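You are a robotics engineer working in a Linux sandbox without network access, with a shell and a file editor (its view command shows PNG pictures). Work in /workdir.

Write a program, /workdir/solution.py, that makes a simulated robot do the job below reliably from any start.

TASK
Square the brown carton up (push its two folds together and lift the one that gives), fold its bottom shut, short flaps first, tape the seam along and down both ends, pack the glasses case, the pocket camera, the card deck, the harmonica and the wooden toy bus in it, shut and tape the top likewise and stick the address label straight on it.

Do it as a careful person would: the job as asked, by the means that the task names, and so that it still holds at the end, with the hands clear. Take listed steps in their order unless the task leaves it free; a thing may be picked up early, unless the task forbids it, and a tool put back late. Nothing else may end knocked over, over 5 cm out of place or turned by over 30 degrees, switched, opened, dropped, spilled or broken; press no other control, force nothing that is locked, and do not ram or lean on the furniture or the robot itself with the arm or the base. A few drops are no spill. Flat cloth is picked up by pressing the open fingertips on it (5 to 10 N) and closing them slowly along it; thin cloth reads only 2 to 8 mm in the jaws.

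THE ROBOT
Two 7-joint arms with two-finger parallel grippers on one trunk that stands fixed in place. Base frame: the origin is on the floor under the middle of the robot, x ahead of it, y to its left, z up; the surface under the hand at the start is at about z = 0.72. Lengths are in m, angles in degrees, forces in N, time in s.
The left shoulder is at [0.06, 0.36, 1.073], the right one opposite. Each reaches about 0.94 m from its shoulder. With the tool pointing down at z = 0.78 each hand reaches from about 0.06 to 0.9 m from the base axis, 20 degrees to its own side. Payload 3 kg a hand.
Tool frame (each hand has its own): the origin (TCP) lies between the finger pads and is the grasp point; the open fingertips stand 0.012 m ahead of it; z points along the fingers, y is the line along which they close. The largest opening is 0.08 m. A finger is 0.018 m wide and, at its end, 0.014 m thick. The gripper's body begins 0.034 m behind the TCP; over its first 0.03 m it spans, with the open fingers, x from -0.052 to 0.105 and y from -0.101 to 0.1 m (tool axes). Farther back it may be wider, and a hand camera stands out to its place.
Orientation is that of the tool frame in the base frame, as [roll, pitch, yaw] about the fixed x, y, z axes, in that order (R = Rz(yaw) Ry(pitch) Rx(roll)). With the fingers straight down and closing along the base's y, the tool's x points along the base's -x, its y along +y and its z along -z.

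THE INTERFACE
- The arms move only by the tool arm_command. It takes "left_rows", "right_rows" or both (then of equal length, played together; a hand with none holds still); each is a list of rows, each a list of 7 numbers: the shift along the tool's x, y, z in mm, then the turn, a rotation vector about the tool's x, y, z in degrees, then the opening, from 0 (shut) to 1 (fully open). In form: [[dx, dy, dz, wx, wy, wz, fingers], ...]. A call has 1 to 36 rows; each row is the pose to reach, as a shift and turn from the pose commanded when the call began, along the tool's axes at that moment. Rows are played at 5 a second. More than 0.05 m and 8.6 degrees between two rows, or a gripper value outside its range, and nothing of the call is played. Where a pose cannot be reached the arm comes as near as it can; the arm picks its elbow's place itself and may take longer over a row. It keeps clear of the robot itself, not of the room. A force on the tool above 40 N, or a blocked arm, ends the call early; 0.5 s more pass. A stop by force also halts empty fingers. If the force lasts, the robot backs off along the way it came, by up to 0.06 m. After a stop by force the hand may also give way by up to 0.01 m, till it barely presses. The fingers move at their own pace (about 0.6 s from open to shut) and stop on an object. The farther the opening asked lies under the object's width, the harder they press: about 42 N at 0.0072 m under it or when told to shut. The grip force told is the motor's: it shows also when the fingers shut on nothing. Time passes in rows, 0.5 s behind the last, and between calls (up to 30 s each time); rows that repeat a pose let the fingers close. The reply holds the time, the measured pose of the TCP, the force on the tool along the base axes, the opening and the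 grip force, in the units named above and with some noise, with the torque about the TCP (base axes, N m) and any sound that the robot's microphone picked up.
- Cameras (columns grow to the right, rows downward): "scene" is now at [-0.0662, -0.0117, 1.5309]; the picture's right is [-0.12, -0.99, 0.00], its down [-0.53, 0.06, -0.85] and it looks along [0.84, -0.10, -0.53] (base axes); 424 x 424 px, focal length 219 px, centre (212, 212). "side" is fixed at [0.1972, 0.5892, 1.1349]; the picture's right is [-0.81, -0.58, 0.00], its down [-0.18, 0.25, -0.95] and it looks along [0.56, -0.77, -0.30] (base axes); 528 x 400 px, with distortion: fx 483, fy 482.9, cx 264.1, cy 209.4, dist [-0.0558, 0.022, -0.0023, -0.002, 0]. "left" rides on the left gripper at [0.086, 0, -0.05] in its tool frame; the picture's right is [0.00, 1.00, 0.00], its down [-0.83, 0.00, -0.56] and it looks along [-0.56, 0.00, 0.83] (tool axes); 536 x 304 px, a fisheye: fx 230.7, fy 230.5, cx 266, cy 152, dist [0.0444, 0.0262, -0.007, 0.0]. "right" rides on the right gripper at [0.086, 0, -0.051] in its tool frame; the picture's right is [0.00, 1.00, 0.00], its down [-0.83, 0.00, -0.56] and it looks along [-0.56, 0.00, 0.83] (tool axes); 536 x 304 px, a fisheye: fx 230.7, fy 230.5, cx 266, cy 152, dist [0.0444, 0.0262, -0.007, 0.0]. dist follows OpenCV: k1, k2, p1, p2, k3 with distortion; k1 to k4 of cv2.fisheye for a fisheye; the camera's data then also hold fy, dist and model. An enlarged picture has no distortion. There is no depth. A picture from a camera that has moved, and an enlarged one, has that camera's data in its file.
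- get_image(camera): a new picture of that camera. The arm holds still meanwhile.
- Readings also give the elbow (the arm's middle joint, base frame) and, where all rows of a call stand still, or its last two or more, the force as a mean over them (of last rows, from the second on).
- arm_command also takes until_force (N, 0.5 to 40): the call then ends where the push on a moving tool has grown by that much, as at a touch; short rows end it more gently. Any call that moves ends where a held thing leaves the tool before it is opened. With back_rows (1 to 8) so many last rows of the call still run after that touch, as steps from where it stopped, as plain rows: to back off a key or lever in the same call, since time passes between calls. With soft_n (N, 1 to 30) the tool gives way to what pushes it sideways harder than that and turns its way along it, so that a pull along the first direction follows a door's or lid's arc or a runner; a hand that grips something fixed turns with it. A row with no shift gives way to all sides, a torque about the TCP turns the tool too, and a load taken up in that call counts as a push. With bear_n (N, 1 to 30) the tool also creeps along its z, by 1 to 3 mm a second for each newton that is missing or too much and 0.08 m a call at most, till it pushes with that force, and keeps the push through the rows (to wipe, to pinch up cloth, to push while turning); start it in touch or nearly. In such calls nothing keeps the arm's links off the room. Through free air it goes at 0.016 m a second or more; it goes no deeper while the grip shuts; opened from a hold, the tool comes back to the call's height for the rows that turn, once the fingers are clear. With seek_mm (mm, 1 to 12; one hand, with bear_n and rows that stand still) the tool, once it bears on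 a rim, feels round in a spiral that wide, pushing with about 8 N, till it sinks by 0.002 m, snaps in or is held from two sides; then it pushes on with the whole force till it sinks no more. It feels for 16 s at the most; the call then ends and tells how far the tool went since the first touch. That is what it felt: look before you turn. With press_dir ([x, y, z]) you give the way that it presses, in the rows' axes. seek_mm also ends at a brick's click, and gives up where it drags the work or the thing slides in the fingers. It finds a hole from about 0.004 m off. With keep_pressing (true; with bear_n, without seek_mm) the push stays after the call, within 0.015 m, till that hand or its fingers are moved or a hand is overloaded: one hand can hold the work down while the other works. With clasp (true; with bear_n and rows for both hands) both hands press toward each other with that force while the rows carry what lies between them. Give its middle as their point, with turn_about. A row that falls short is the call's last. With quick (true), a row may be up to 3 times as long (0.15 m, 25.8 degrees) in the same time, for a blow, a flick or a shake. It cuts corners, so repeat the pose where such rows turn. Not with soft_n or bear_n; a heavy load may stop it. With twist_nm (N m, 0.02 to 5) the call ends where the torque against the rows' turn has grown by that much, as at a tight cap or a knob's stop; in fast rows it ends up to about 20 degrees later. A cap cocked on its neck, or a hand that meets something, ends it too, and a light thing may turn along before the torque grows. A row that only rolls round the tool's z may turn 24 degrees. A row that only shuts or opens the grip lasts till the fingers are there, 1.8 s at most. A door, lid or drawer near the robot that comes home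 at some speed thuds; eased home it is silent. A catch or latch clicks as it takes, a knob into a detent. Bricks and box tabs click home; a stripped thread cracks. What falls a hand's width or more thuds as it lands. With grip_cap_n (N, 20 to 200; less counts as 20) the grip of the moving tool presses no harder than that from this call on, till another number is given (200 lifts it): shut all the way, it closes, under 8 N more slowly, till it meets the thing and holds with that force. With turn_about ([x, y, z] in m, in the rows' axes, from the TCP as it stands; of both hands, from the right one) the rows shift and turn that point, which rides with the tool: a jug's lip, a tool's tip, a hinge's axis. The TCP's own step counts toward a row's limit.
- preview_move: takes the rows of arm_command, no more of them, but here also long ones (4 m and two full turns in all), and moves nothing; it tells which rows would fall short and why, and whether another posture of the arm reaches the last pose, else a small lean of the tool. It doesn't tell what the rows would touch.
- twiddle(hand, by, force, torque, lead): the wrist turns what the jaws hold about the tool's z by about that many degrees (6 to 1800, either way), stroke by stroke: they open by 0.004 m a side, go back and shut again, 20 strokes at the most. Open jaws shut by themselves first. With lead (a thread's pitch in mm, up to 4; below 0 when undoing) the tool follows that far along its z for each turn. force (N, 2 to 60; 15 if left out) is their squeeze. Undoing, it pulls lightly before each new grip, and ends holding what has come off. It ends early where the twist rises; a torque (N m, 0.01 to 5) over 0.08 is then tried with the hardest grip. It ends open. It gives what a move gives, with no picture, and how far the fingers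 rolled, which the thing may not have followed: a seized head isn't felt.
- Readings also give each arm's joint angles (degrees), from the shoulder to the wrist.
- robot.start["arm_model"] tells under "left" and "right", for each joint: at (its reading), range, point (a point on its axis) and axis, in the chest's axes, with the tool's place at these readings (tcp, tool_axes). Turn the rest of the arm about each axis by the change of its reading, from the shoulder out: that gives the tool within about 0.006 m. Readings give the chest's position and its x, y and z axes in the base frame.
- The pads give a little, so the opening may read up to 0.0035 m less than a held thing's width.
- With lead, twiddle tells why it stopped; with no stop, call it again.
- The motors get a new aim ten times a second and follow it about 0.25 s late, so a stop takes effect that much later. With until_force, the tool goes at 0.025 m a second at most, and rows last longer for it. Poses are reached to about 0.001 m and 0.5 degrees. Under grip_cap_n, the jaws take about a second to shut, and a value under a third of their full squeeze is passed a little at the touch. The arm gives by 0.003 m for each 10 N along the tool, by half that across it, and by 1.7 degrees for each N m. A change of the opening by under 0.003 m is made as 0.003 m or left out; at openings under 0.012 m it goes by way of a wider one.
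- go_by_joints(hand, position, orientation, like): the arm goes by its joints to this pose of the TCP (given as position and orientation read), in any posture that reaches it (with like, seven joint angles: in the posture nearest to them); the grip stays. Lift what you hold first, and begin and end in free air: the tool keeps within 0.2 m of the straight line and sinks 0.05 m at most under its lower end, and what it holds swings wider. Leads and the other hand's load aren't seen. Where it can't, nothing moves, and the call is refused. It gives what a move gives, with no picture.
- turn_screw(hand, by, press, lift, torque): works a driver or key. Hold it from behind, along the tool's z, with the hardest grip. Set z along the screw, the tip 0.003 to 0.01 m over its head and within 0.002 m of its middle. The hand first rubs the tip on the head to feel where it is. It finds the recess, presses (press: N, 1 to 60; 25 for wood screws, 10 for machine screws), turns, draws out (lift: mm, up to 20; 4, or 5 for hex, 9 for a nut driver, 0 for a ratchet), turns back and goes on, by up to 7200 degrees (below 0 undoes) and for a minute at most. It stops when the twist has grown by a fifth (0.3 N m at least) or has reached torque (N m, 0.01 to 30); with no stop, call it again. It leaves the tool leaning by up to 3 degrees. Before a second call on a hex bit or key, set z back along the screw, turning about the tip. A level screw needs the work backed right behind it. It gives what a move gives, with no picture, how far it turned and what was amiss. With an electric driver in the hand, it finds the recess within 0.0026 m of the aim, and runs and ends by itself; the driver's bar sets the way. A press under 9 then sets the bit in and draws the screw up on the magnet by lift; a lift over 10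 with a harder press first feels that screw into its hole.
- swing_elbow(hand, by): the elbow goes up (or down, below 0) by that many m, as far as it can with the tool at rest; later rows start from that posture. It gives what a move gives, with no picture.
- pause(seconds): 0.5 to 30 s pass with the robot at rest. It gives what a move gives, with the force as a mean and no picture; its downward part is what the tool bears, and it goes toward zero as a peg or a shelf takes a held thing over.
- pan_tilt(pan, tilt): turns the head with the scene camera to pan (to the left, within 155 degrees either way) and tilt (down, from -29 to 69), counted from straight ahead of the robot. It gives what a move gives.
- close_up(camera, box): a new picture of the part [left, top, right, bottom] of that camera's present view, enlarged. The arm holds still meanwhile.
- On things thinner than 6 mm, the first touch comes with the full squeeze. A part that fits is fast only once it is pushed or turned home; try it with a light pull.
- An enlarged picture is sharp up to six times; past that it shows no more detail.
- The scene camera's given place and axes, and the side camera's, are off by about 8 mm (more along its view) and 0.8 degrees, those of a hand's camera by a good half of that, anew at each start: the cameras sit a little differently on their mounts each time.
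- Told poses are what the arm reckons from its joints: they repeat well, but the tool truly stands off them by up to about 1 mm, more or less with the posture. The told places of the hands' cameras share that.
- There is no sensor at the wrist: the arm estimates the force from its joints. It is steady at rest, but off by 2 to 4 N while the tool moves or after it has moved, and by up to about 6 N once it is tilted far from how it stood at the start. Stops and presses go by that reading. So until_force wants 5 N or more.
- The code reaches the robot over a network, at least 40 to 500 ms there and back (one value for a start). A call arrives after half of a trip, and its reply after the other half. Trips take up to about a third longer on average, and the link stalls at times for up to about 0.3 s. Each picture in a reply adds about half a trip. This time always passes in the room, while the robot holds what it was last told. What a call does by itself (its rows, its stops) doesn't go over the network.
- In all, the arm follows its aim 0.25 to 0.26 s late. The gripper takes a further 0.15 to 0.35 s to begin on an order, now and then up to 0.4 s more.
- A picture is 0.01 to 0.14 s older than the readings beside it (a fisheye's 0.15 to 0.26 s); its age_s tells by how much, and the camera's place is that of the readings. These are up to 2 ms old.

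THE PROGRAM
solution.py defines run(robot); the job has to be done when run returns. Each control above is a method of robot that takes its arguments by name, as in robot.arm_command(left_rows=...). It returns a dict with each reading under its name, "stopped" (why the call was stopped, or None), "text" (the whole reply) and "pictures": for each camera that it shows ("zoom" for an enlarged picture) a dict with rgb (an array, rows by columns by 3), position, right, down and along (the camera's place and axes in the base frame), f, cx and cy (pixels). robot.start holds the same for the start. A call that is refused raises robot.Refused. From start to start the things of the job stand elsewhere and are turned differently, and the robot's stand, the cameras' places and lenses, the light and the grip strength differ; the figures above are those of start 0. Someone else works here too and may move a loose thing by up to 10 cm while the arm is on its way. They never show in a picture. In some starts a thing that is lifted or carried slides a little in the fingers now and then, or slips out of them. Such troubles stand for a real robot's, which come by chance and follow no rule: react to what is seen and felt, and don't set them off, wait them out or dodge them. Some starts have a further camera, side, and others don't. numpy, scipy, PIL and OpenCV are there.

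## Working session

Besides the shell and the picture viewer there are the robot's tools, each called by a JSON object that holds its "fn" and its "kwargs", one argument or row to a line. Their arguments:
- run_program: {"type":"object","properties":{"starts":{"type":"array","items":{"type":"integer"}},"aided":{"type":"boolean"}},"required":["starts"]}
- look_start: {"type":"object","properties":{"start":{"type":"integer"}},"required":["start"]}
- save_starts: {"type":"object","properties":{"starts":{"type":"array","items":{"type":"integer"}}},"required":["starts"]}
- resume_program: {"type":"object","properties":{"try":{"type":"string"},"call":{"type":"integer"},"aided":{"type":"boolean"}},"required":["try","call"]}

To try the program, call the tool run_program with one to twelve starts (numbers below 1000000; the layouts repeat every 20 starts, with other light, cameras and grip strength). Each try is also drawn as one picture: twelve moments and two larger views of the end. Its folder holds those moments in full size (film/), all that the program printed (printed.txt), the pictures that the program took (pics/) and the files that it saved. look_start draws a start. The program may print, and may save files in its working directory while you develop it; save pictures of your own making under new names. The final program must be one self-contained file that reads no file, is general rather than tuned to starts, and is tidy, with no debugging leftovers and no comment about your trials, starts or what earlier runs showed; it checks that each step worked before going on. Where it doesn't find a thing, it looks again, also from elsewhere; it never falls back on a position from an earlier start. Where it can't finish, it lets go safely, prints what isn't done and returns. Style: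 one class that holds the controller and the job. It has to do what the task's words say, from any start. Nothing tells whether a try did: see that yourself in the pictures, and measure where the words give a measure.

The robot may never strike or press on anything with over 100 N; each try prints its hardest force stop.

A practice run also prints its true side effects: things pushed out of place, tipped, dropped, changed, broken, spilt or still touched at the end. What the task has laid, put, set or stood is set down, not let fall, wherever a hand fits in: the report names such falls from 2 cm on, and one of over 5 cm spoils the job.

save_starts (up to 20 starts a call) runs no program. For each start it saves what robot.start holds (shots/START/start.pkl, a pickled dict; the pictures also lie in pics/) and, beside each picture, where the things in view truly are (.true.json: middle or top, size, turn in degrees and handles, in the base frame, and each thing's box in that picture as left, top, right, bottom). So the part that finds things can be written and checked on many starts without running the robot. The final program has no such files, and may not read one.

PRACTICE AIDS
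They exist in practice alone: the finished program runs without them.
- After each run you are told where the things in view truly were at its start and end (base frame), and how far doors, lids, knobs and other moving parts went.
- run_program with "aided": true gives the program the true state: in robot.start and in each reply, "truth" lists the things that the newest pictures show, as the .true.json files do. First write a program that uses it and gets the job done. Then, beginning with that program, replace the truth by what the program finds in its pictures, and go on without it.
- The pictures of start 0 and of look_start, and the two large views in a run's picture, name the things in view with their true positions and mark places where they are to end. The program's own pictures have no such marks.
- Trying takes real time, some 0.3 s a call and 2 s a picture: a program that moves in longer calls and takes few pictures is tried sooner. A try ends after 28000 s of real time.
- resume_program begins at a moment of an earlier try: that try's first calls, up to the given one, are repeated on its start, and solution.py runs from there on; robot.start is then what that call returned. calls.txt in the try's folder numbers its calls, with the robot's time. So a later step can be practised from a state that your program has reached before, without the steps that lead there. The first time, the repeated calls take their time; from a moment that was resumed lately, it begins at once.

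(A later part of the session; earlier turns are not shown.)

View /workdir/w/v.png

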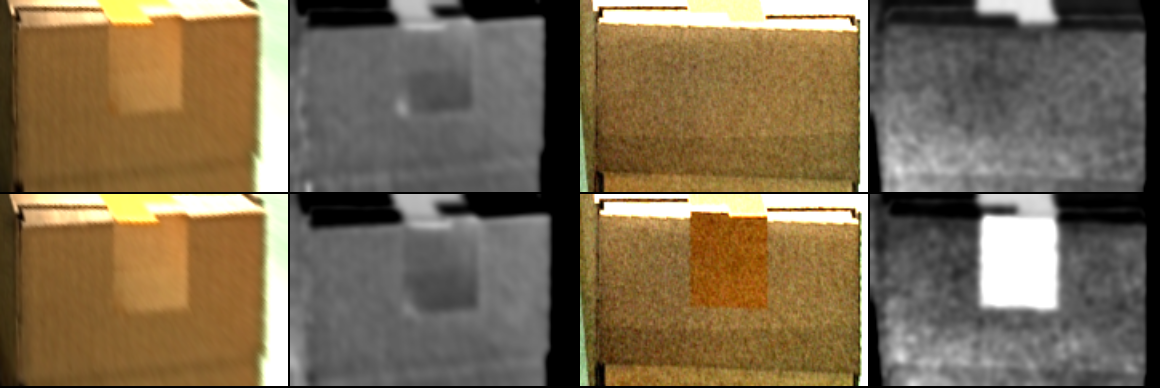

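```bash
cd /workdir && wc w/src/*.py w/*.py && ls runs | tail -5 && nproc && free -g
```

```text
    41    332   2237 w/src/a_head.py
   229   1305   9323 w/src/b_geom.py
   296   2056  16182 w/src/c_vision.py
   815   4740  43501 w/src/d_job.py
    79    313   4697 w/base.py
   125   1078   7992 w/dev.py
    11     39    423 w/ed.py
   255    877  19259 w/ex.py
    63    284   4544 w/fake.py
    22     94   1466 w/hull.py
    24     79   1240 w/k1.py
    18     74   1134 w/k2.py
    19     75   1201 w/k3.py
    19     79   1428 w/k4.py
    17     40    563 w/k5.py
     7     21    419 w/k6.py
    12     27    717 w/k7.py
    70    207   3573 w/kin.py
    42    144   2563 w/lib.py
    11     47    929 w/mk.py
    18     83   1290 w/mont.py
    14     50    884 w/show.py
    18     41   1045 w/t1.py
    33    106   2214 w/t2.py
    23     91   1673 w/t3.py
    14     62   1000 w/t4.py
    17     56   1038 w/t5.py
     8     21    401 w/t6.py
     7     15    301 w/t7.py
    12     28    856 w/t8.py
     9     40    627 w/t9.py
    35    106   1813 w/vis.py
    13     35    850 w/wall.py
    17    189   1527 w/x.py
  2413  12834 138910 total
071_start8
072_start3
073_start3
074_start8
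075_start8
2
               total        used        free      shared  buff/cache   available
Mem:               3           0           3           0           0           3
Swap:              0           0           0
```

```bash
cd /workdir && cat w/src/a_head.py w/src/b_geom.py
```

```text
"""Make up a carton, pack it, tape it and label it with two arms.

Things are found by fitting simple solids to their outlines against the green work board. The same
fit first calibrates the cameras. Lengths are in m, angles in degrees, forces in N.
"""
from itertools import product

import cv2
import numpy as np
from scipy.spatial.transform import Rotation

HANDS, CAMERAS, SIDE = ("left", "right"), ("left", "right", "scene"), {"left": 1, "right": -1}
UP = np.array([0.0, 0.0, 1.0])
DOWN = np.diag([-1.0, 1.0, -1.0])

# The carton: half its inner length and width, its card, its flaps, and half a wall's height at a
# long and at a short flap's crease.
HALF_LONG, HALF_SHORT, CARD, FLAP = 0.11, 0.08, 0.0035, 0.081
CREASE_LONG, CREASE_SHORT = 0.0505, 0.0465
WALL_LONG, WALL_SHORT = HALF_LONG + CARD / 2, HALF_SHORT + CARD / 2

# How high the carton's middle is when it stands on open flaps and on its shut bottom.
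MIDDLE = {"inverted": CREASE_LONG + FLAP, "upright": CREASE_LONG + CARD / 2}

# Where the arms work best on the carton (x, y, direction of its length).
FOLD_PLACE, TAPE_PLACE = (0.68, -0.13, 90.0), (0.703, -0.165, -25.0)
FLIP_PLACE, PACK_PLACE = (0.69, -0.14, -12.0), (0.684, -0.22, 90.0)

# The goods in packing order: size, colour, the grasp's height and greatest sideways lean, then how each
# is laid in the carton: the hand's lean (it is pushed to that end afterwards) and the grasp's height.
GOODS = {
    "card deck": dict(size=(0.087, 0.056, 0.02), colour="blue", grasp=0.019, lean=8, tip=25, laid=0.031),
    "pocket camera": dict(size=(0.092, 0.053, 0.02), colour="grey", grasp=0.019, lean=8, tip=-24, laid=0.035),
    "glasses case": dict(size=(0.143, 0.053, 0.034), colour="red", grasp=0.02, lean=12, tip=0, laid=0.02),
    "toy bus": dict(size=(0.088, 0.031, 0.034), colour="yellow", grasp=0.029, lean=20, tip=0, laid=0.063),
    "harmonica": dict(size=(0.099, 0.025, 0.017), colour="grey", grasp=0.018, lean=8, tip=0, laid=0.086),
}

# The tape gun on its side, from the point where it is gripped: x along the handle. Then the label.
GUN_GRIP, GUN_GRIP_HEIGHT, GUN_ROLLER = 0.005, 0.0275, np.array([0.185, -0.034, 0.0015])
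LABEL_LENGTH, LABEL_WIDTH, LABEL_HEIGHT, LABEL_PINCH = 0.114, 0.076, 0.075, 0.022


# ---------------------------------------------------------------------------------------- geometry

def unit(v):
    v = np.asarray(v, float)
    return v / np.linalg.norm(v, axis=-1, keepdims=True)


def sin(angle):
    return np.sin(np.radians(angle))


def cos(angle):
    return np.cos(np.radians(angle))


def about(axis, angle):
    return Rotation.from_rotvec(np.asarray(axis, float) * angle, degrees=True).as_matrix()


def rx(angle):
    return about([1, 0, 0], angle)


def ry(angle):
    return about([0, 1, 0], angle)


def rz(angle):
    return about([0, 0, 1], angle)


def heading(angle):
    return np.array([cos(angle), sin(angle), 0.0])


def wrap(angle, centre=0.0, period=180.0):
    """The angle that equals this one but for whole periods and lies nearest to centre."""
    return centre + (angle - centre + period / 2) % period - period / 2


def frame(z, x):
    z = unit(z)
    x = unit(x - z * (x @ z))
    return np.column_stack([x, np.cross(z, x), z])


def at(point, z):
    return np.array([point[0], point[1], z])


# A solid is a convex prism: an array [2, n, 3] of the corners of its two ends.

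def slab(corner, u, v, w):
    ring = corner + np.array([0 * u, u, u + v, v])
    return np.array([ring, ring + w])


def block(length, width, low, high, x=0.0, y=0.0, bevel=0.0):
    a, b = length / 2, width / 2
    half = [(a, bevel - b), (a, b - bevel), (a - bevel, b), (bevel - a, b)] if bevel else [(a, -b), (a, b)]
    ring = half + [(-p, -q) for p, q in half]
    return np.array([[(x + p, y + q, z) for p, q in ring] for z in (low, high)])


def drum(radius, low, high, x=0.0, y=0.0):
    return np.array([[(x + radius * cos(a), y + radius * sin(a), z) for a in range(0, 360, 12)] for z in (low, high)])


def placed(solids, position, turn):
    return [s @ turn.T + position for s in solids]


def faces(solid):
    """Outward normals and offsets of a solid's sides, then of its two ends."""
    low, high = solid
    along = np.roll(low, -1, 0) - low
    end = np.cross(along[0], along[1])
    normals = unit(np.vstack([np.cross(along, high - low), end, end]))
    points = np.vstack([low, low[0], high[0]])
    normals *= np.sign(np.sum(normals * (points - solid.mean((0, 1))), 1))[:, None]
    return normals, np.sum(normals * points, 1)


def hides(solid, eye, points):
    """Which points lie in or behind the solid, seen from eye."""
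    normals, offsets = faces(solid)
    slope = (points - eye) @ normals.T
    cross = (offsets - normals @ eye) / np.where(np.abs(slope) < 1e-12, 1e-12, slope)
    enter = np.where(slope < 0, cross, 0).max(1)
    leave = np.where(slope >= 0, cross, 1).min(1)
    return np.maximum(enter, 0) < np.minimum(leave, 1)


def clearance(points, solids):
    """The least distance (a lower bound) from any of the points to any of the solids."""
    return min(((points @ n.T - d).max(-1).min() for n, d in map(faces, solids)), default=1.0)


def carton_solids(corner=90.0, upper=(0, 0, 0, 0), lower=(0, 0, 0, 0)):
    """Walls and flaps about the carton's middle: x along it, z through it.

    corner is the angle between the walls. The flaps are given by how far they are folded in, in the
    order +y, -x, -y, +x.
    """
    a, b = np.array([HALF_LONG, 0, 0]), HALF_SHORT * heading(corner)
    ring = [a + b, b - a, -a - b, a - b]
    solids = []
    for k in range(4):
        start, run = ring[k], ring[(k + 1) % 4] - ring[k]
        along = unit(run)
        out = np.cross(along, UP)
        crease = CREASE_SHORT if k % 2 else CREASE_LONG
        solids.append(slab(start - UP * CREASE_LONG, run, out * CARD, UP * 2 * CREASE_LONG))
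        for side, fold in ((1, upper[k]), (-1, lower[k])):
            reach, face = side * UP * cos(fold) - out * sin(fold), out * cos(fold) + side * UP * sin(fold)
            root = start + along * 0.003 + (out - face) * CARD / 2 + side * UP * crease
            solids.append(slab(root, run - along * 0.006, reach * FLAP, face * CARD))
    return solids


def hand_solids(opening):
    """A hand in its tool's axes: two fingers, body, the bulge behind it, camera and wrist."""
    gap = opening * 0.04
    fingers = [np.array([[(x, side * (gap + y), z) for y, z in
                          ((0, 0.012), (0.014, 0.012), (0.024, -0.012), (0.024, -0.034), (0, -0.034))]
                         for x in (-0.01, 0.01)]) for side in (-1, 1)]
    camera = np.array([[(x, y, z) for x, z in ((0.096, -0.05), (0.105, -0.068), (0.07, -0.11), (0.02, -0.11),
                                               (0.02, -0.06), (0.07, -0.04))] for y in (-0.022, 0.022)])
    return fingers + [block(0.044, 0.2, -0.11, -0.034), block(0.032, 0.05, -0.085, -0.044, x=-0.036),
                      camera, block(0.09, 0.09, -0.26, -0.108, bevel=0.026)]


def edge_points(solids):
    points = []
    for low, high in solids:
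        for a, b in zip(np.vstack([low, low, high]), np.vstack([high, np.roll(low, 1, 0), np.roll(high, 1, 0)])):
            points.append(np.linspace(a, b, int(np.linalg.norm(b - a) / 0.012) + 2))
    return np.vstack(points)


def thing_bodies(name, place, floor):
    """The bodies of one of the goods, the tape gun or the label, at a place (x, y, direction)."""
    if name == "tape gun":
        bodies = [[block(0.127, 0.02, 0.014, 0.044, x=-0.0395)], [drum(0.0533, 0.007, 0.0555, 0.0835, 0.0273)],
                  [drum(0.038, 0.055, 0.056, 0.0835, 0.0273)]]
    elif name == "label":
        bodies = [[block(LABEL_LENGTH + 0.001, LABEL_WIDTH + 0.0005, LABEL_HEIGHT, LABEL_HEIGHT + 0.001)]]
    else:
        length, width, height = GOODS[name]["size"]
        bodies = [[block(length, width, 0.006 if name == "toy bus" else 0, height)]]
        if name == "glasses case":
            bodies = [[block(length, width, 0.01, 0.025, bevel=0.008),
                       block(length - 0.014, width - 0.014, 0.002, height, bevel=0.005)]]
    return [placed(body, at(place, floor), rz(place[2])) for body in bodies]


def carton_body(form, values, floor):
    """The carton's solids. values: x, y, direction, corner angle and the four upper flaps' angles."""
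    if form == "lying":
        turn = rz(values[2]) @ np.array([[0, 0, -1.0], [-1, 0, 0], [0, 1, 0]])
        return placed(carton_solids(values[3]), at(values, floor + CARD + HALF_SHORT * sin(values[3])), turn)
    solids = carton_solids(values[3], values[4:8], [90 if form == "upright" else 0] * 4)
    return placed(solids, at(values, floor + MIDDLE[form]), rz(values[2]))


def obstacle(name, place, floor):
    """The room that a thing takes up; the label's includes its feeder."""
    if name == "tape gun":
        solids = [block(0.135, 0.03, 0, 0.046, x=-0.04), block(0.175, 0.126, 0, 0.058, 0.115, 0.017)]
    elif name == "label":
        solids = [block(0.12, 0.12, 0, LABEL_HEIGHT + 0.001, x=0.026),
                  block(LABEL_LENGTH, LABEL_WIDTH, LABEL_HEIGHT - 0.005, LABEL_HEIGHT + 0.001)]
    else:
        length, width, height = GOODS[name]["size"]
        solids = [block(length + 0.002, width + 0.004, 0, max(height, 0.028 if name == "pocket camera" else 0.02))]
    return placed(solids, at(place, floor), rz(place[2]))


def stretch(hand, position, turn):
    """How far the arm's wrist joint is from its shoulder (0.719 at most), and where it is."""
    shoulder = np.array([0.06, 0.36 * SIDE[hand], 1.073])
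    offset = position - 0.2104 * turn[:, 2] - shoulder
    offset -= 0.088 * unit(offset - turn[:, 2] * (offset @ turn[:, 2]))
    return np.linalg.norm(offset), shoulder + offset


def within_reach(hand, pose):
    """The pose, drawn toward the robot as far as the arm's length asks."""
    position, turn, opening = pose
    while stretch(hand, position, turn)[0] > 0.695:
        position = position + 0.01 * unit(at([0.06, 0.36 * SIDE[hand]], position[2]) - position)
    return position, turn, opening


def split_turn(hand, turn):
    """A hand's orientation as its lean from upright (a rotation vector) and a yaw within its wrist's range."""
    axis = np.cross(-UP, turn[:, 2])
    lean = axis / max(np.linalg.norm(axis), 1e-12) * np.degrees(np.arctan2(np.linalg.norm(axis), -turn[2, 2]))
    level = about(lean, -1) @ turn @ DOWN
    return np.r_[lean, wrap(np.degrees(np.arctan2(level[1, 0], level[0, 0])), -30 * SIDE[hand], 360)]


def join_turn(parts):
    return about(parts[:3], 1) @ rz(parts[3]) @ DOWN


def grasp_turn(direction, tilt=0.0, lean=0.0):
    """A hand with its camera opposite a direction, tilted toward that direction and leaning across it."""
    return rz(direction) @ rx(lean) @ ry(tilt) @ DOWN


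def touching(point, normal, turn, press=0.0, opening=0.0):
    """The pose in which the fingertips lie on a surface, pressed into it by a distance."""
    local = np.abs(turn.T @ normal)
    standoff = 0.009 * local[0] + (0.014 + 0.04 * opening) * local[1]
    return point + normal * (standoff - press) - turn[:, 2] * 0.012, turn, opening


def moved(pose, shift=(0, 0, 0), opening=None):
    return pose[0] + shift, pose[1], pose[2] if opening is None else opening


def tween(keys, count):
    """count rows that run evenly through a table of keys, the first left out."""
    keys = np.array(keys, float)
    return np.column_stack([np.interp(np.linspace(0, len(keys) - 1, count + 1)[1:], range(len(keys)), column)
                            for column in keys.T])
```

```bash
cd /workdir && cat w/src/c_vision.py
```

```text
# ------------------------------------------------------------------------------------------ vision

def make_view(camera, picture):
    """A picture with its camera's data, and how green each pixel is."""
    rgb = picture["rgb"].astype(np.float32)
    smooth = cv2.GaussianBlur(rgb, (0, 0), 0.8)
    green = (smooth[..., 1] - smooth[..., [0, 2]].max(-1)) / (smooth[..., 1] + 12)
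    level = np.median(green[green > 0.08]) if np.mean(green > 0.08) > 0.01 else 0.2
    return dict(camera=camera, rgb=rgb, green=np.clip(green / level * 1.6 - 0.2, 0, 1).astype(np.float32),
                eye=np.array(picture["position"], float),
                axes=np.column_stack([picture["right"], picture["down"], picture["along"]]),
                focal=np.array([picture["f"], picture.get("fy", picture["f"])]),
                centre=np.array([picture["cx"], picture["cy"]]) - 0.5,
                dist=picture["dist"] if picture.get("model") == "fisheye" else None, blind=[])


def corrected(view, error):
    """The view with its camera shifted and turned along its own axes."""
    turn = Rotation.from_rotvec(error[3:], degrees=True).as_matrix()
    return dict(view, eye=view["eye"] + view["axes"] @ error[:3], axes=view["axes"] @ turn)


def project(view, points):
    ray = (points - view["eye"]) @ view["axes"]
    if view["dist"] is None:
        return view["centre"] + view["focal"] * ray[..., :2] / np.maximum(ray[..., 2:], 1e-3)
    radius = np.linalg.norm(ray[..., :2], axis=-1, keepdims=True) + 1e-12
    angle = np.minimum(np.arctan2(radius, ray[..., 2:]), 1.6)
    bent = angle * (1 + sum(k * angle ** (2 * i + 2) for i, k in enumerate(view["dist"])))
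    return view["centre"] + view["focal"] * ray[..., :2] * bent / radius


def in_picture(view, pixels, margin=0):
    height, width = view["green"].shape
    inside = np.all((pixels >= margin) & (pixels <= [width - 1 - margin, height - 1 - margin]), -1)
    if view["dist"] is not None:
        inside &= np.linalg.norm(pixels - view["centre"], axis=-1) < 1.1 * view["focal"][0]
    return inside


def lookup(image, pixels):
    pixels = pixels.astype(np.float32)
    return cv2.remap(image, pixels[..., 0], pixels[..., 1], cv2.INTER_LINEAR, borderMode=cv2.BORDER_REPLICATE)


def corners_of(bodies):
    return np.vstack([solid.reshape(-1, 3) for body in bodies for solid in body])


def outline(view, bodies, others=(), spacing=0.005):
    """Points on the visible outlines of bodies, each of which is a list of solids of one colour.

    A point is given by two indices into the stacked corners, its fraction of the way between them, the
    outward direction across the line of sight, and the number of its body.
    """
    eye, found, first = view["eye"], [], 0
    solids = [(number, solid) for number, body in enumerate(bodies) for solid in body]
    for number, solid in solids:
        n = solid.shape[1]
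        normals, offsets = faces(solid)
        front = normals @ eye > offsets
        for k in range(n):
            j = (k + 1) % n
            for a, b, f, g in ((k, j, k, n), (n + k, n + j, k, n + 1), (j, n + j, k, j)):
                if front[f] != front[g]:
                    found.append((first + a, first + b, number, *(normals[f] + normals[g])))
        first += 2 * n
    found = np.array(found)
    corners, ends = corners_of(bodies), found[:, :2].astype(int)
    counts = (np.linalg.norm(corners[ends[:, 1]] - corners[ends[:, 0]], axis=1) / spacing + 0.25).astype(int)
    fraction = np.concatenate([(np.arange(c) + 0.5) / max(c, 1) for c in counts])[:, None]
    found, ends = np.repeat(found, counts, 0), np.repeat(ends, counts, 0)
    run = corners[ends[:, 1]] - corners[ends[:, 0]]
    points = corners[ends[:, 0]] + run * fraction
    sight = unit(points - eye)
    out = unit(np.cross(run, sight))
    out *= np.sign(np.sum(out * found[:, 3:], 1))[:, None]
    keep = in_picture(view, project(view, points), 4)
    for number, solid in solids + [(-1, solid) for solid in [*others, *view["blind"]]]:
        depth = np.where(found[:, 2:3] == number, 0.012, -0.012)
        for beside in (0.0005, 0.004):
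            keep &= ~hides(solid, eye, points + out * beside + sight * depth)
    return dict(ends=ends[keep], fraction=fraction[keep], points=points[keep], out=out[keep],
                along=unit(run[keep]), body=found[keep, 2].astype(int))


def edge_strength(view, line, offsets):
    """Colour contrast and the rise in green, outward across outline points, at offsets in pixels."""
    pixels = project(view, line["points"])
    along = unit(project(view, line["points"] + line["along"] * 1e-4) - pixels)
    normal = along[:, ::-1] * [1, -1]
    gain = np.sum((project(view, line["points"] + line["out"] * 1e-4) - pixels) * normal, 1) / 1e-4
    normal *= np.sign(gain)[:, None]
    track = pixels[:, None] + normal[:, None] * offsets[:, None]

    def sample(image, shift):
        return sum(lookup(image, track + (normal * shift + along * s)[:, None]) for s in (-1.2, 0, 1.2)) / 3

    inner, outer = sample(view["rgb"], -0.9), sample(view["rgb"], 0.9)
    contrast = np.linalg.norm(outer - inner, axis=-1) / (np.linalg.norm(outer + inner, axis=-1) / 2 + 100)
    return pixels, normal, np.abs(gain), contrast, sample(view["green"], 2.5) - sample(view["green"], -2.5)


def match(view, line, reach, polarity, plain):
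    """The likeliest edge within reach of each outline point, with a weight for it."""
    distance = np.linalg.norm(line["points"] - view["eye"], axis=1)
    span = np.maximum(reach * view["focal"][0] / distance, 2.0)
    offsets = np.arange(-np.ceil(span.max()) - 1, np.ceil(span.max()) + 1.1, 0.5)
    pixels, normal, gain, contrast, rise = edge_strength(view, line, offsets)
    trust = np.clip(rise * polarity[:, None], 0, 1) + plain
    peak = (contrast >= np.roll(contrast, 1, 1)) & (contrast > np.roll(contrast, -1, 1))
    score = np.sqrt(contrast) * trust * peak * np.clip(1 - 0.6 * (offsets / span[:, None]) ** 2, 0, 1)
    score[np.abs(offsets) > span[:, None]] = 0
    rows, best = np.arange(len(pixels)), np.clip(score.argmax(1), 1, len(offsets) - 2)
    before, here, after = (contrast[rows, best + k] for k in (-1, 0, 1))
    offset = offsets[best] + np.clip(0.25 * (before - after) / (before - 2 * here + after - 1e-9), -0.5, 0.5)
    weight = (score[rows, best] > 0) * np.minimum(trust[rows, best], 1) * np.clip(here / 0.08 - 0.25, 0, 1)
    return dict(line, normal=normal, target=pixels + normal * offset[:, None], weight=weight, gain=gain)


def fit(views, model, guess, spread, reaches, others=(), plain=0.0, lens=None, inside_green=0):
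    """Move the model's parameters till its outlines lie on edges in the views.

    spread tells how far each parameter may be off, reaches how far edges are sought in each round,
    plain what an edge counts that has no green behind it. lens(values, view) gives a view whose camera
    depends on the parameters. The first inside_green bodies are green themselves. Returns the values
    and the length of outline, as a share of the visible one, that met an edge.
    """
    guess, spread = np.array(guess, float), np.array(spread, float)
    lens = lens or (lambda values, view: view)
    values, share = guess.copy(), 0.0
    for reach in reaches:
        bodies, matches = model(values), []
        for view in views:
            line = outline(lens(values, view), bodies, others)
            if len(line["points"]):
                polarity = np.where(line["body"] < inside_green, -1, 1)
                matches.append((view, match(lens(values, view), line, reach, polarity, plain)))
        if not matches:
            return values, 0.0
        weight = np.concatenate([m["weight"] for _, m in matches])
        gain = np.concatenate([m["gain"] for _, m in matches])

        def misses(trial):
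            corners, found = corners_of(model(trial)), []
            for view, m in matches:
                points = corners[m["ends"][:, 0]] * (1 - m["fraction"]) + corners[m["ends"][:, 1]] * m["fraction"]
                found.append(np.sum((project(lens(trial, view), points) - m["target"]) * m["normal"], 1))
            return np.concatenate(found)

        miss = misses(values)
        slopes = np.column_stack([(misses(values + step) - miss) / 0.01 for step in np.diag(spread * 0.01)])
        scale, change = np.maximum(reach * gain / 3, 0.6), np.zeros(len(guess))
        for _ in range(8):
            trust = 0.3 * weight / (1 + ((miss + slopes @ change) / scale) ** 2) ** 2 / scale ** 2
            normal = slopes.T @ (slopes * trust[:, None]) + np.eye(len(guess))
            change = np.linalg.solve(normal, -slopes.T @ (trust * miss) - (values - guess) / spread)
        values = values + change * spread
        close = np.abs(miss + slopes @ change) < np.maximum(0.002 * gain, 1.0)
        share = float(np.mean(close * (weight > 0.15)))
    return values, share


def plan_of(views, centre, reach, z, layer, cell=0.002):
    """A layer of each view laid onto a level grid; not a number where the view doesn't show it."""
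    xs, ys = (np.arange(c - r, c + r, cell) for c, r in zip(centre[:2], np.broadcast_to(reach, 2)))
    grid = np.stack([*np.meshgrid(xs, ys, indexing="ij"), np.full((len(xs), len(ys)), z)], -1)
    plans = []
    for view in views:
        pixels = project(view, grid)
        seen = in_picture(view, pixels)
        for solid in view["blind"]:
            seen &= ~hides(solid, view["eye"], grid.reshape(-1, 3)).reshape(seen.shape)
        plans.append(np.where(seen, lookup(layer(view), pixels), np.nan))
    return grid, np.array(plans)


def best_place(grid, inside, around, length, width, angles, rim=0.012):
    """The place and angle of a rectangle with the most of inside under it and of around about it."""
    cell = grid[1, 0, 0] - grid[0, 0, 0]
    half = int((np.hypot(length, width) / 2 + 1.5 * rim) / cell) + 1
    x, y = np.mgrid[-half:half + 1, -half:half + 1] * cell
    best = (-np.inf,)
    for angle in angles:
        beyond = np.maximum(np.abs(x * cos(angle) + y * sin(angle)) - length / 2,
                            np.abs(y * cos(angle) - x * sin(angle)) - width / 2)
        score = sum(cv2.filter2D(layer.astype(np.float32), -1, (mask / mask.sum()).astype(np.float32),
                                 borderType=cv2.BORDER_CONSTANT)
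                    for layer, mask in ((inside, (beyond < 0) * (1 + 3.0 * (beyond > -rim))),
                                        (around, (beyond > 0) & (beyond < rim))))
        k = np.unravel_index(score.argmax(), score.shape)
        best = max(best, (float(score[k]), grid[k][0], grid[k][1], angle))
    return np.array(best[1:]), best[0]


def colour_layer(view, colour):
    """How well each pixel has a colour, from 0 to 1."""
    rgb = cv2.GaussianBlur(view["rgb"], (0, 0), 1.0)
    red, green, blue = rgb.transpose(2, 0, 1)
    top = rgb.max(-1) + 12
    excess = {"red": (red - np.maximum(green, blue)) / top - 0.28,
              "blue": (blue - np.maximum(red, green)) / top - 0.1,
              "yellow": (np.minimum(red, green) - blue - np.abs(red - green)) / top - 0.14,
              "grey": 0.32 - (rgb.max(-1) - rgb.min(-1)) / top,
              "dark": 0.65 - top / 267}[colour]
    return np.clip(excess / 0.16, 0, 1) * (1 - view["green"])


def free_plan(views, centre, reach, z, cell):
    """Where some view sees the green board through a level plane."""
    grid, plans = plan_of(views, centre, reach, z, lambda view: view["green"], cell)
    return grid, np.where(np.isnan(plans), 0, plans).max(0)


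def mean_plan(views, centre, reach, z, layer, cell=0.002):
    grid, plans = plan_of(views, centre, reach, z, layer, cell)
    return grid, np.nansum(plans, 0) / np.maximum(np.sum(~np.isnan(plans), 0), 1)


def find_board(views, z):
    """The work board's x, y, direction, depth and length, or None."""
    grid, green = mean_plan(views, (0.75, 0.0), (0.45, 1.0), z, lambda view: view["green"] * view["rgb"][..., 1], 0.005)
    mask = cv2.morphologyEx((green > max(0.4 * np.percentile(green, 97), 30)).astype(np.uint8), cv2.MORPH_OPEN,
                            np.ones((3, 3)))
    count, labels, stats, _ = cv2.connectedComponentsWithStats(cv2.dilate(mask, np.ones((13, 13))))
    if count < 2:
        return None
    points = grid[(labels == 1 + stats[1:, cv2.CC_STAT_AREA].argmax()) & (mask > 0)]
    (x, y), sides, angle = cv2.minAreaRect(points[:, :2].astype(np.float32))
    return np.array([x, y, wrap(angle + 90 * (sides[0] > sides[1])), *sorted(sides)]) if max(sides) > 0.6 else None


def calibrate(views, board, floor):
    """Fit the board, the flat carton and the cameras' errors together.

    Returns the board's values and height, the carton's values, the errors and the share that agrees.
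    """
    grid, green = mean_plan(views, board, (0.25, 0.5), floor + 0.008, lambda view: view["green"], 0.004)
    flat, _ = best_place(grid, 1 - green, green, 2 * (CREASE_LONG + FLAP), 2 * (HALF_LONG + HALF_SHORT),
                         board[2] + np.arange(-30, 31, 3))

    def model(values):
        return [placed([block(values[3], values[4], -0.009, 0)], at(values, values[5]), rz(values[2])),
                carton_body("lying", [*values[6:9], 2.0], values[5])]

    def errors(values):
        return dict(zip(CAMERAS, values[9:].reshape(3, 6)))

    spread = np.r_[0.02, 0.02, 2, 0.02, 0.02, 0.02, 0.02, 0.02, 3, np.repeat([0.005, 0.5, 0.005, 0.5, 0.012, 0.8], 3)]
    values, share = fit(views, model, np.r_[board, floor + 0.005, flat, np.zeros(18)], spread,
                        (0.025, 0.018, 0.012, 0.008, 0.005, 0.003, 0.002), inside_green=1,
                        lens=lambda values, view: corrected(view, errors(values)[view["camera"]]))
    return values[:5], values[5], np.r_[values[6:9], 2.0, np.zeros(4)], errors(values), share


def find_thing(views, name, centre, reach, floor, others):
    """The place (x, y, direction) of one of the goods, the gun or the label near a centre, or None."""
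    def plan(z, layer):
        return mean_plan(views, centre, reach, floor + z, layer)

    if name == "tape gun":
        grid, red = plan(0.04, lambda view: colour_layer(view, "red"))
        green = plan(0.04, lambda view: view["green"])[1]
        handle, score = best_place(grid, red - 1, green - 2 * red, 0.125, 0.024, range(-60, 61, 4))
        guess, plain = np.r_[handle[:2] + 0.0395 * heading(handle[2])[:2], handle[2]], 0.4
    elif name == "label":
        grid, dark = plan(LABEL_HEIGHT, lambda view: colour_layer(view, "dark"))
        grey = plan(LABEL_HEIGHT, lambda view: colour_layer(view, "grey"))[1]
        light = plan(LABEL_HEIGHT, lambda view: view["rgb"].min(-1) / 255)[1]
        guess, score = best_place(grid, grey + 2 * light - 1, grey * dark - 2 * light, LABEL_LENGTH, LABEL_WIDTH,
                                  range(-40, 41, 4))
        plain = 1.0
    else:
        length, width, height = GOODS[name]["size"]
        grid, green = plan(height * 0.7, lambda view: view["green"])
        colour = plan(height, lambda view: colour_layer(view, GOODS[name]["colour"]))[1]
        guess, score = best_place(grid, colour - 2 * green, green - colour, length, width, range(0, 180, 6))
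        plain = 0.3
    place, share = fit(views, lambda values: thing_bodies(name, values, floor), guess, (0.01, 0.01, 5),
                       (0.01, 0.006, 0.004, 0.0025), others, plain)
    return place, share, score


def find_carton(views, form, expected, reach, floor, others):
    """The carton's values (see carton_body) near the expected ones, and how much of its outline agrees."""
    grid, free = free_plan(views, expected, reach, floor + 0.004, 0.004)
    if form == "lying":
        size = 2 * (CREASE_LONG + FLAP), 2 * (HALF_LONG + HALF_SHORT * max(cos(expected[3]), 0) ** 3 + CARD)
    else:
        size = 2 * (HALF_LONG + CARD), 2 * (HALF_SHORT + CARD)
    place, _ = best_place(grid, -2 * free, free, *size, expected[2] + np.arange(-87, 90, 3), 0.016)
    values = np.r_[place, expected[3:]]
    return fit(views, lambda trial: [carton_body(form, trial, floor)], values, (0.02, 0.02, 5, 5, 8, 8, 8, 8),
               (0.02, 0.014, 0.009, 0.006, 0.004, 0.003), others, 0.15)
```

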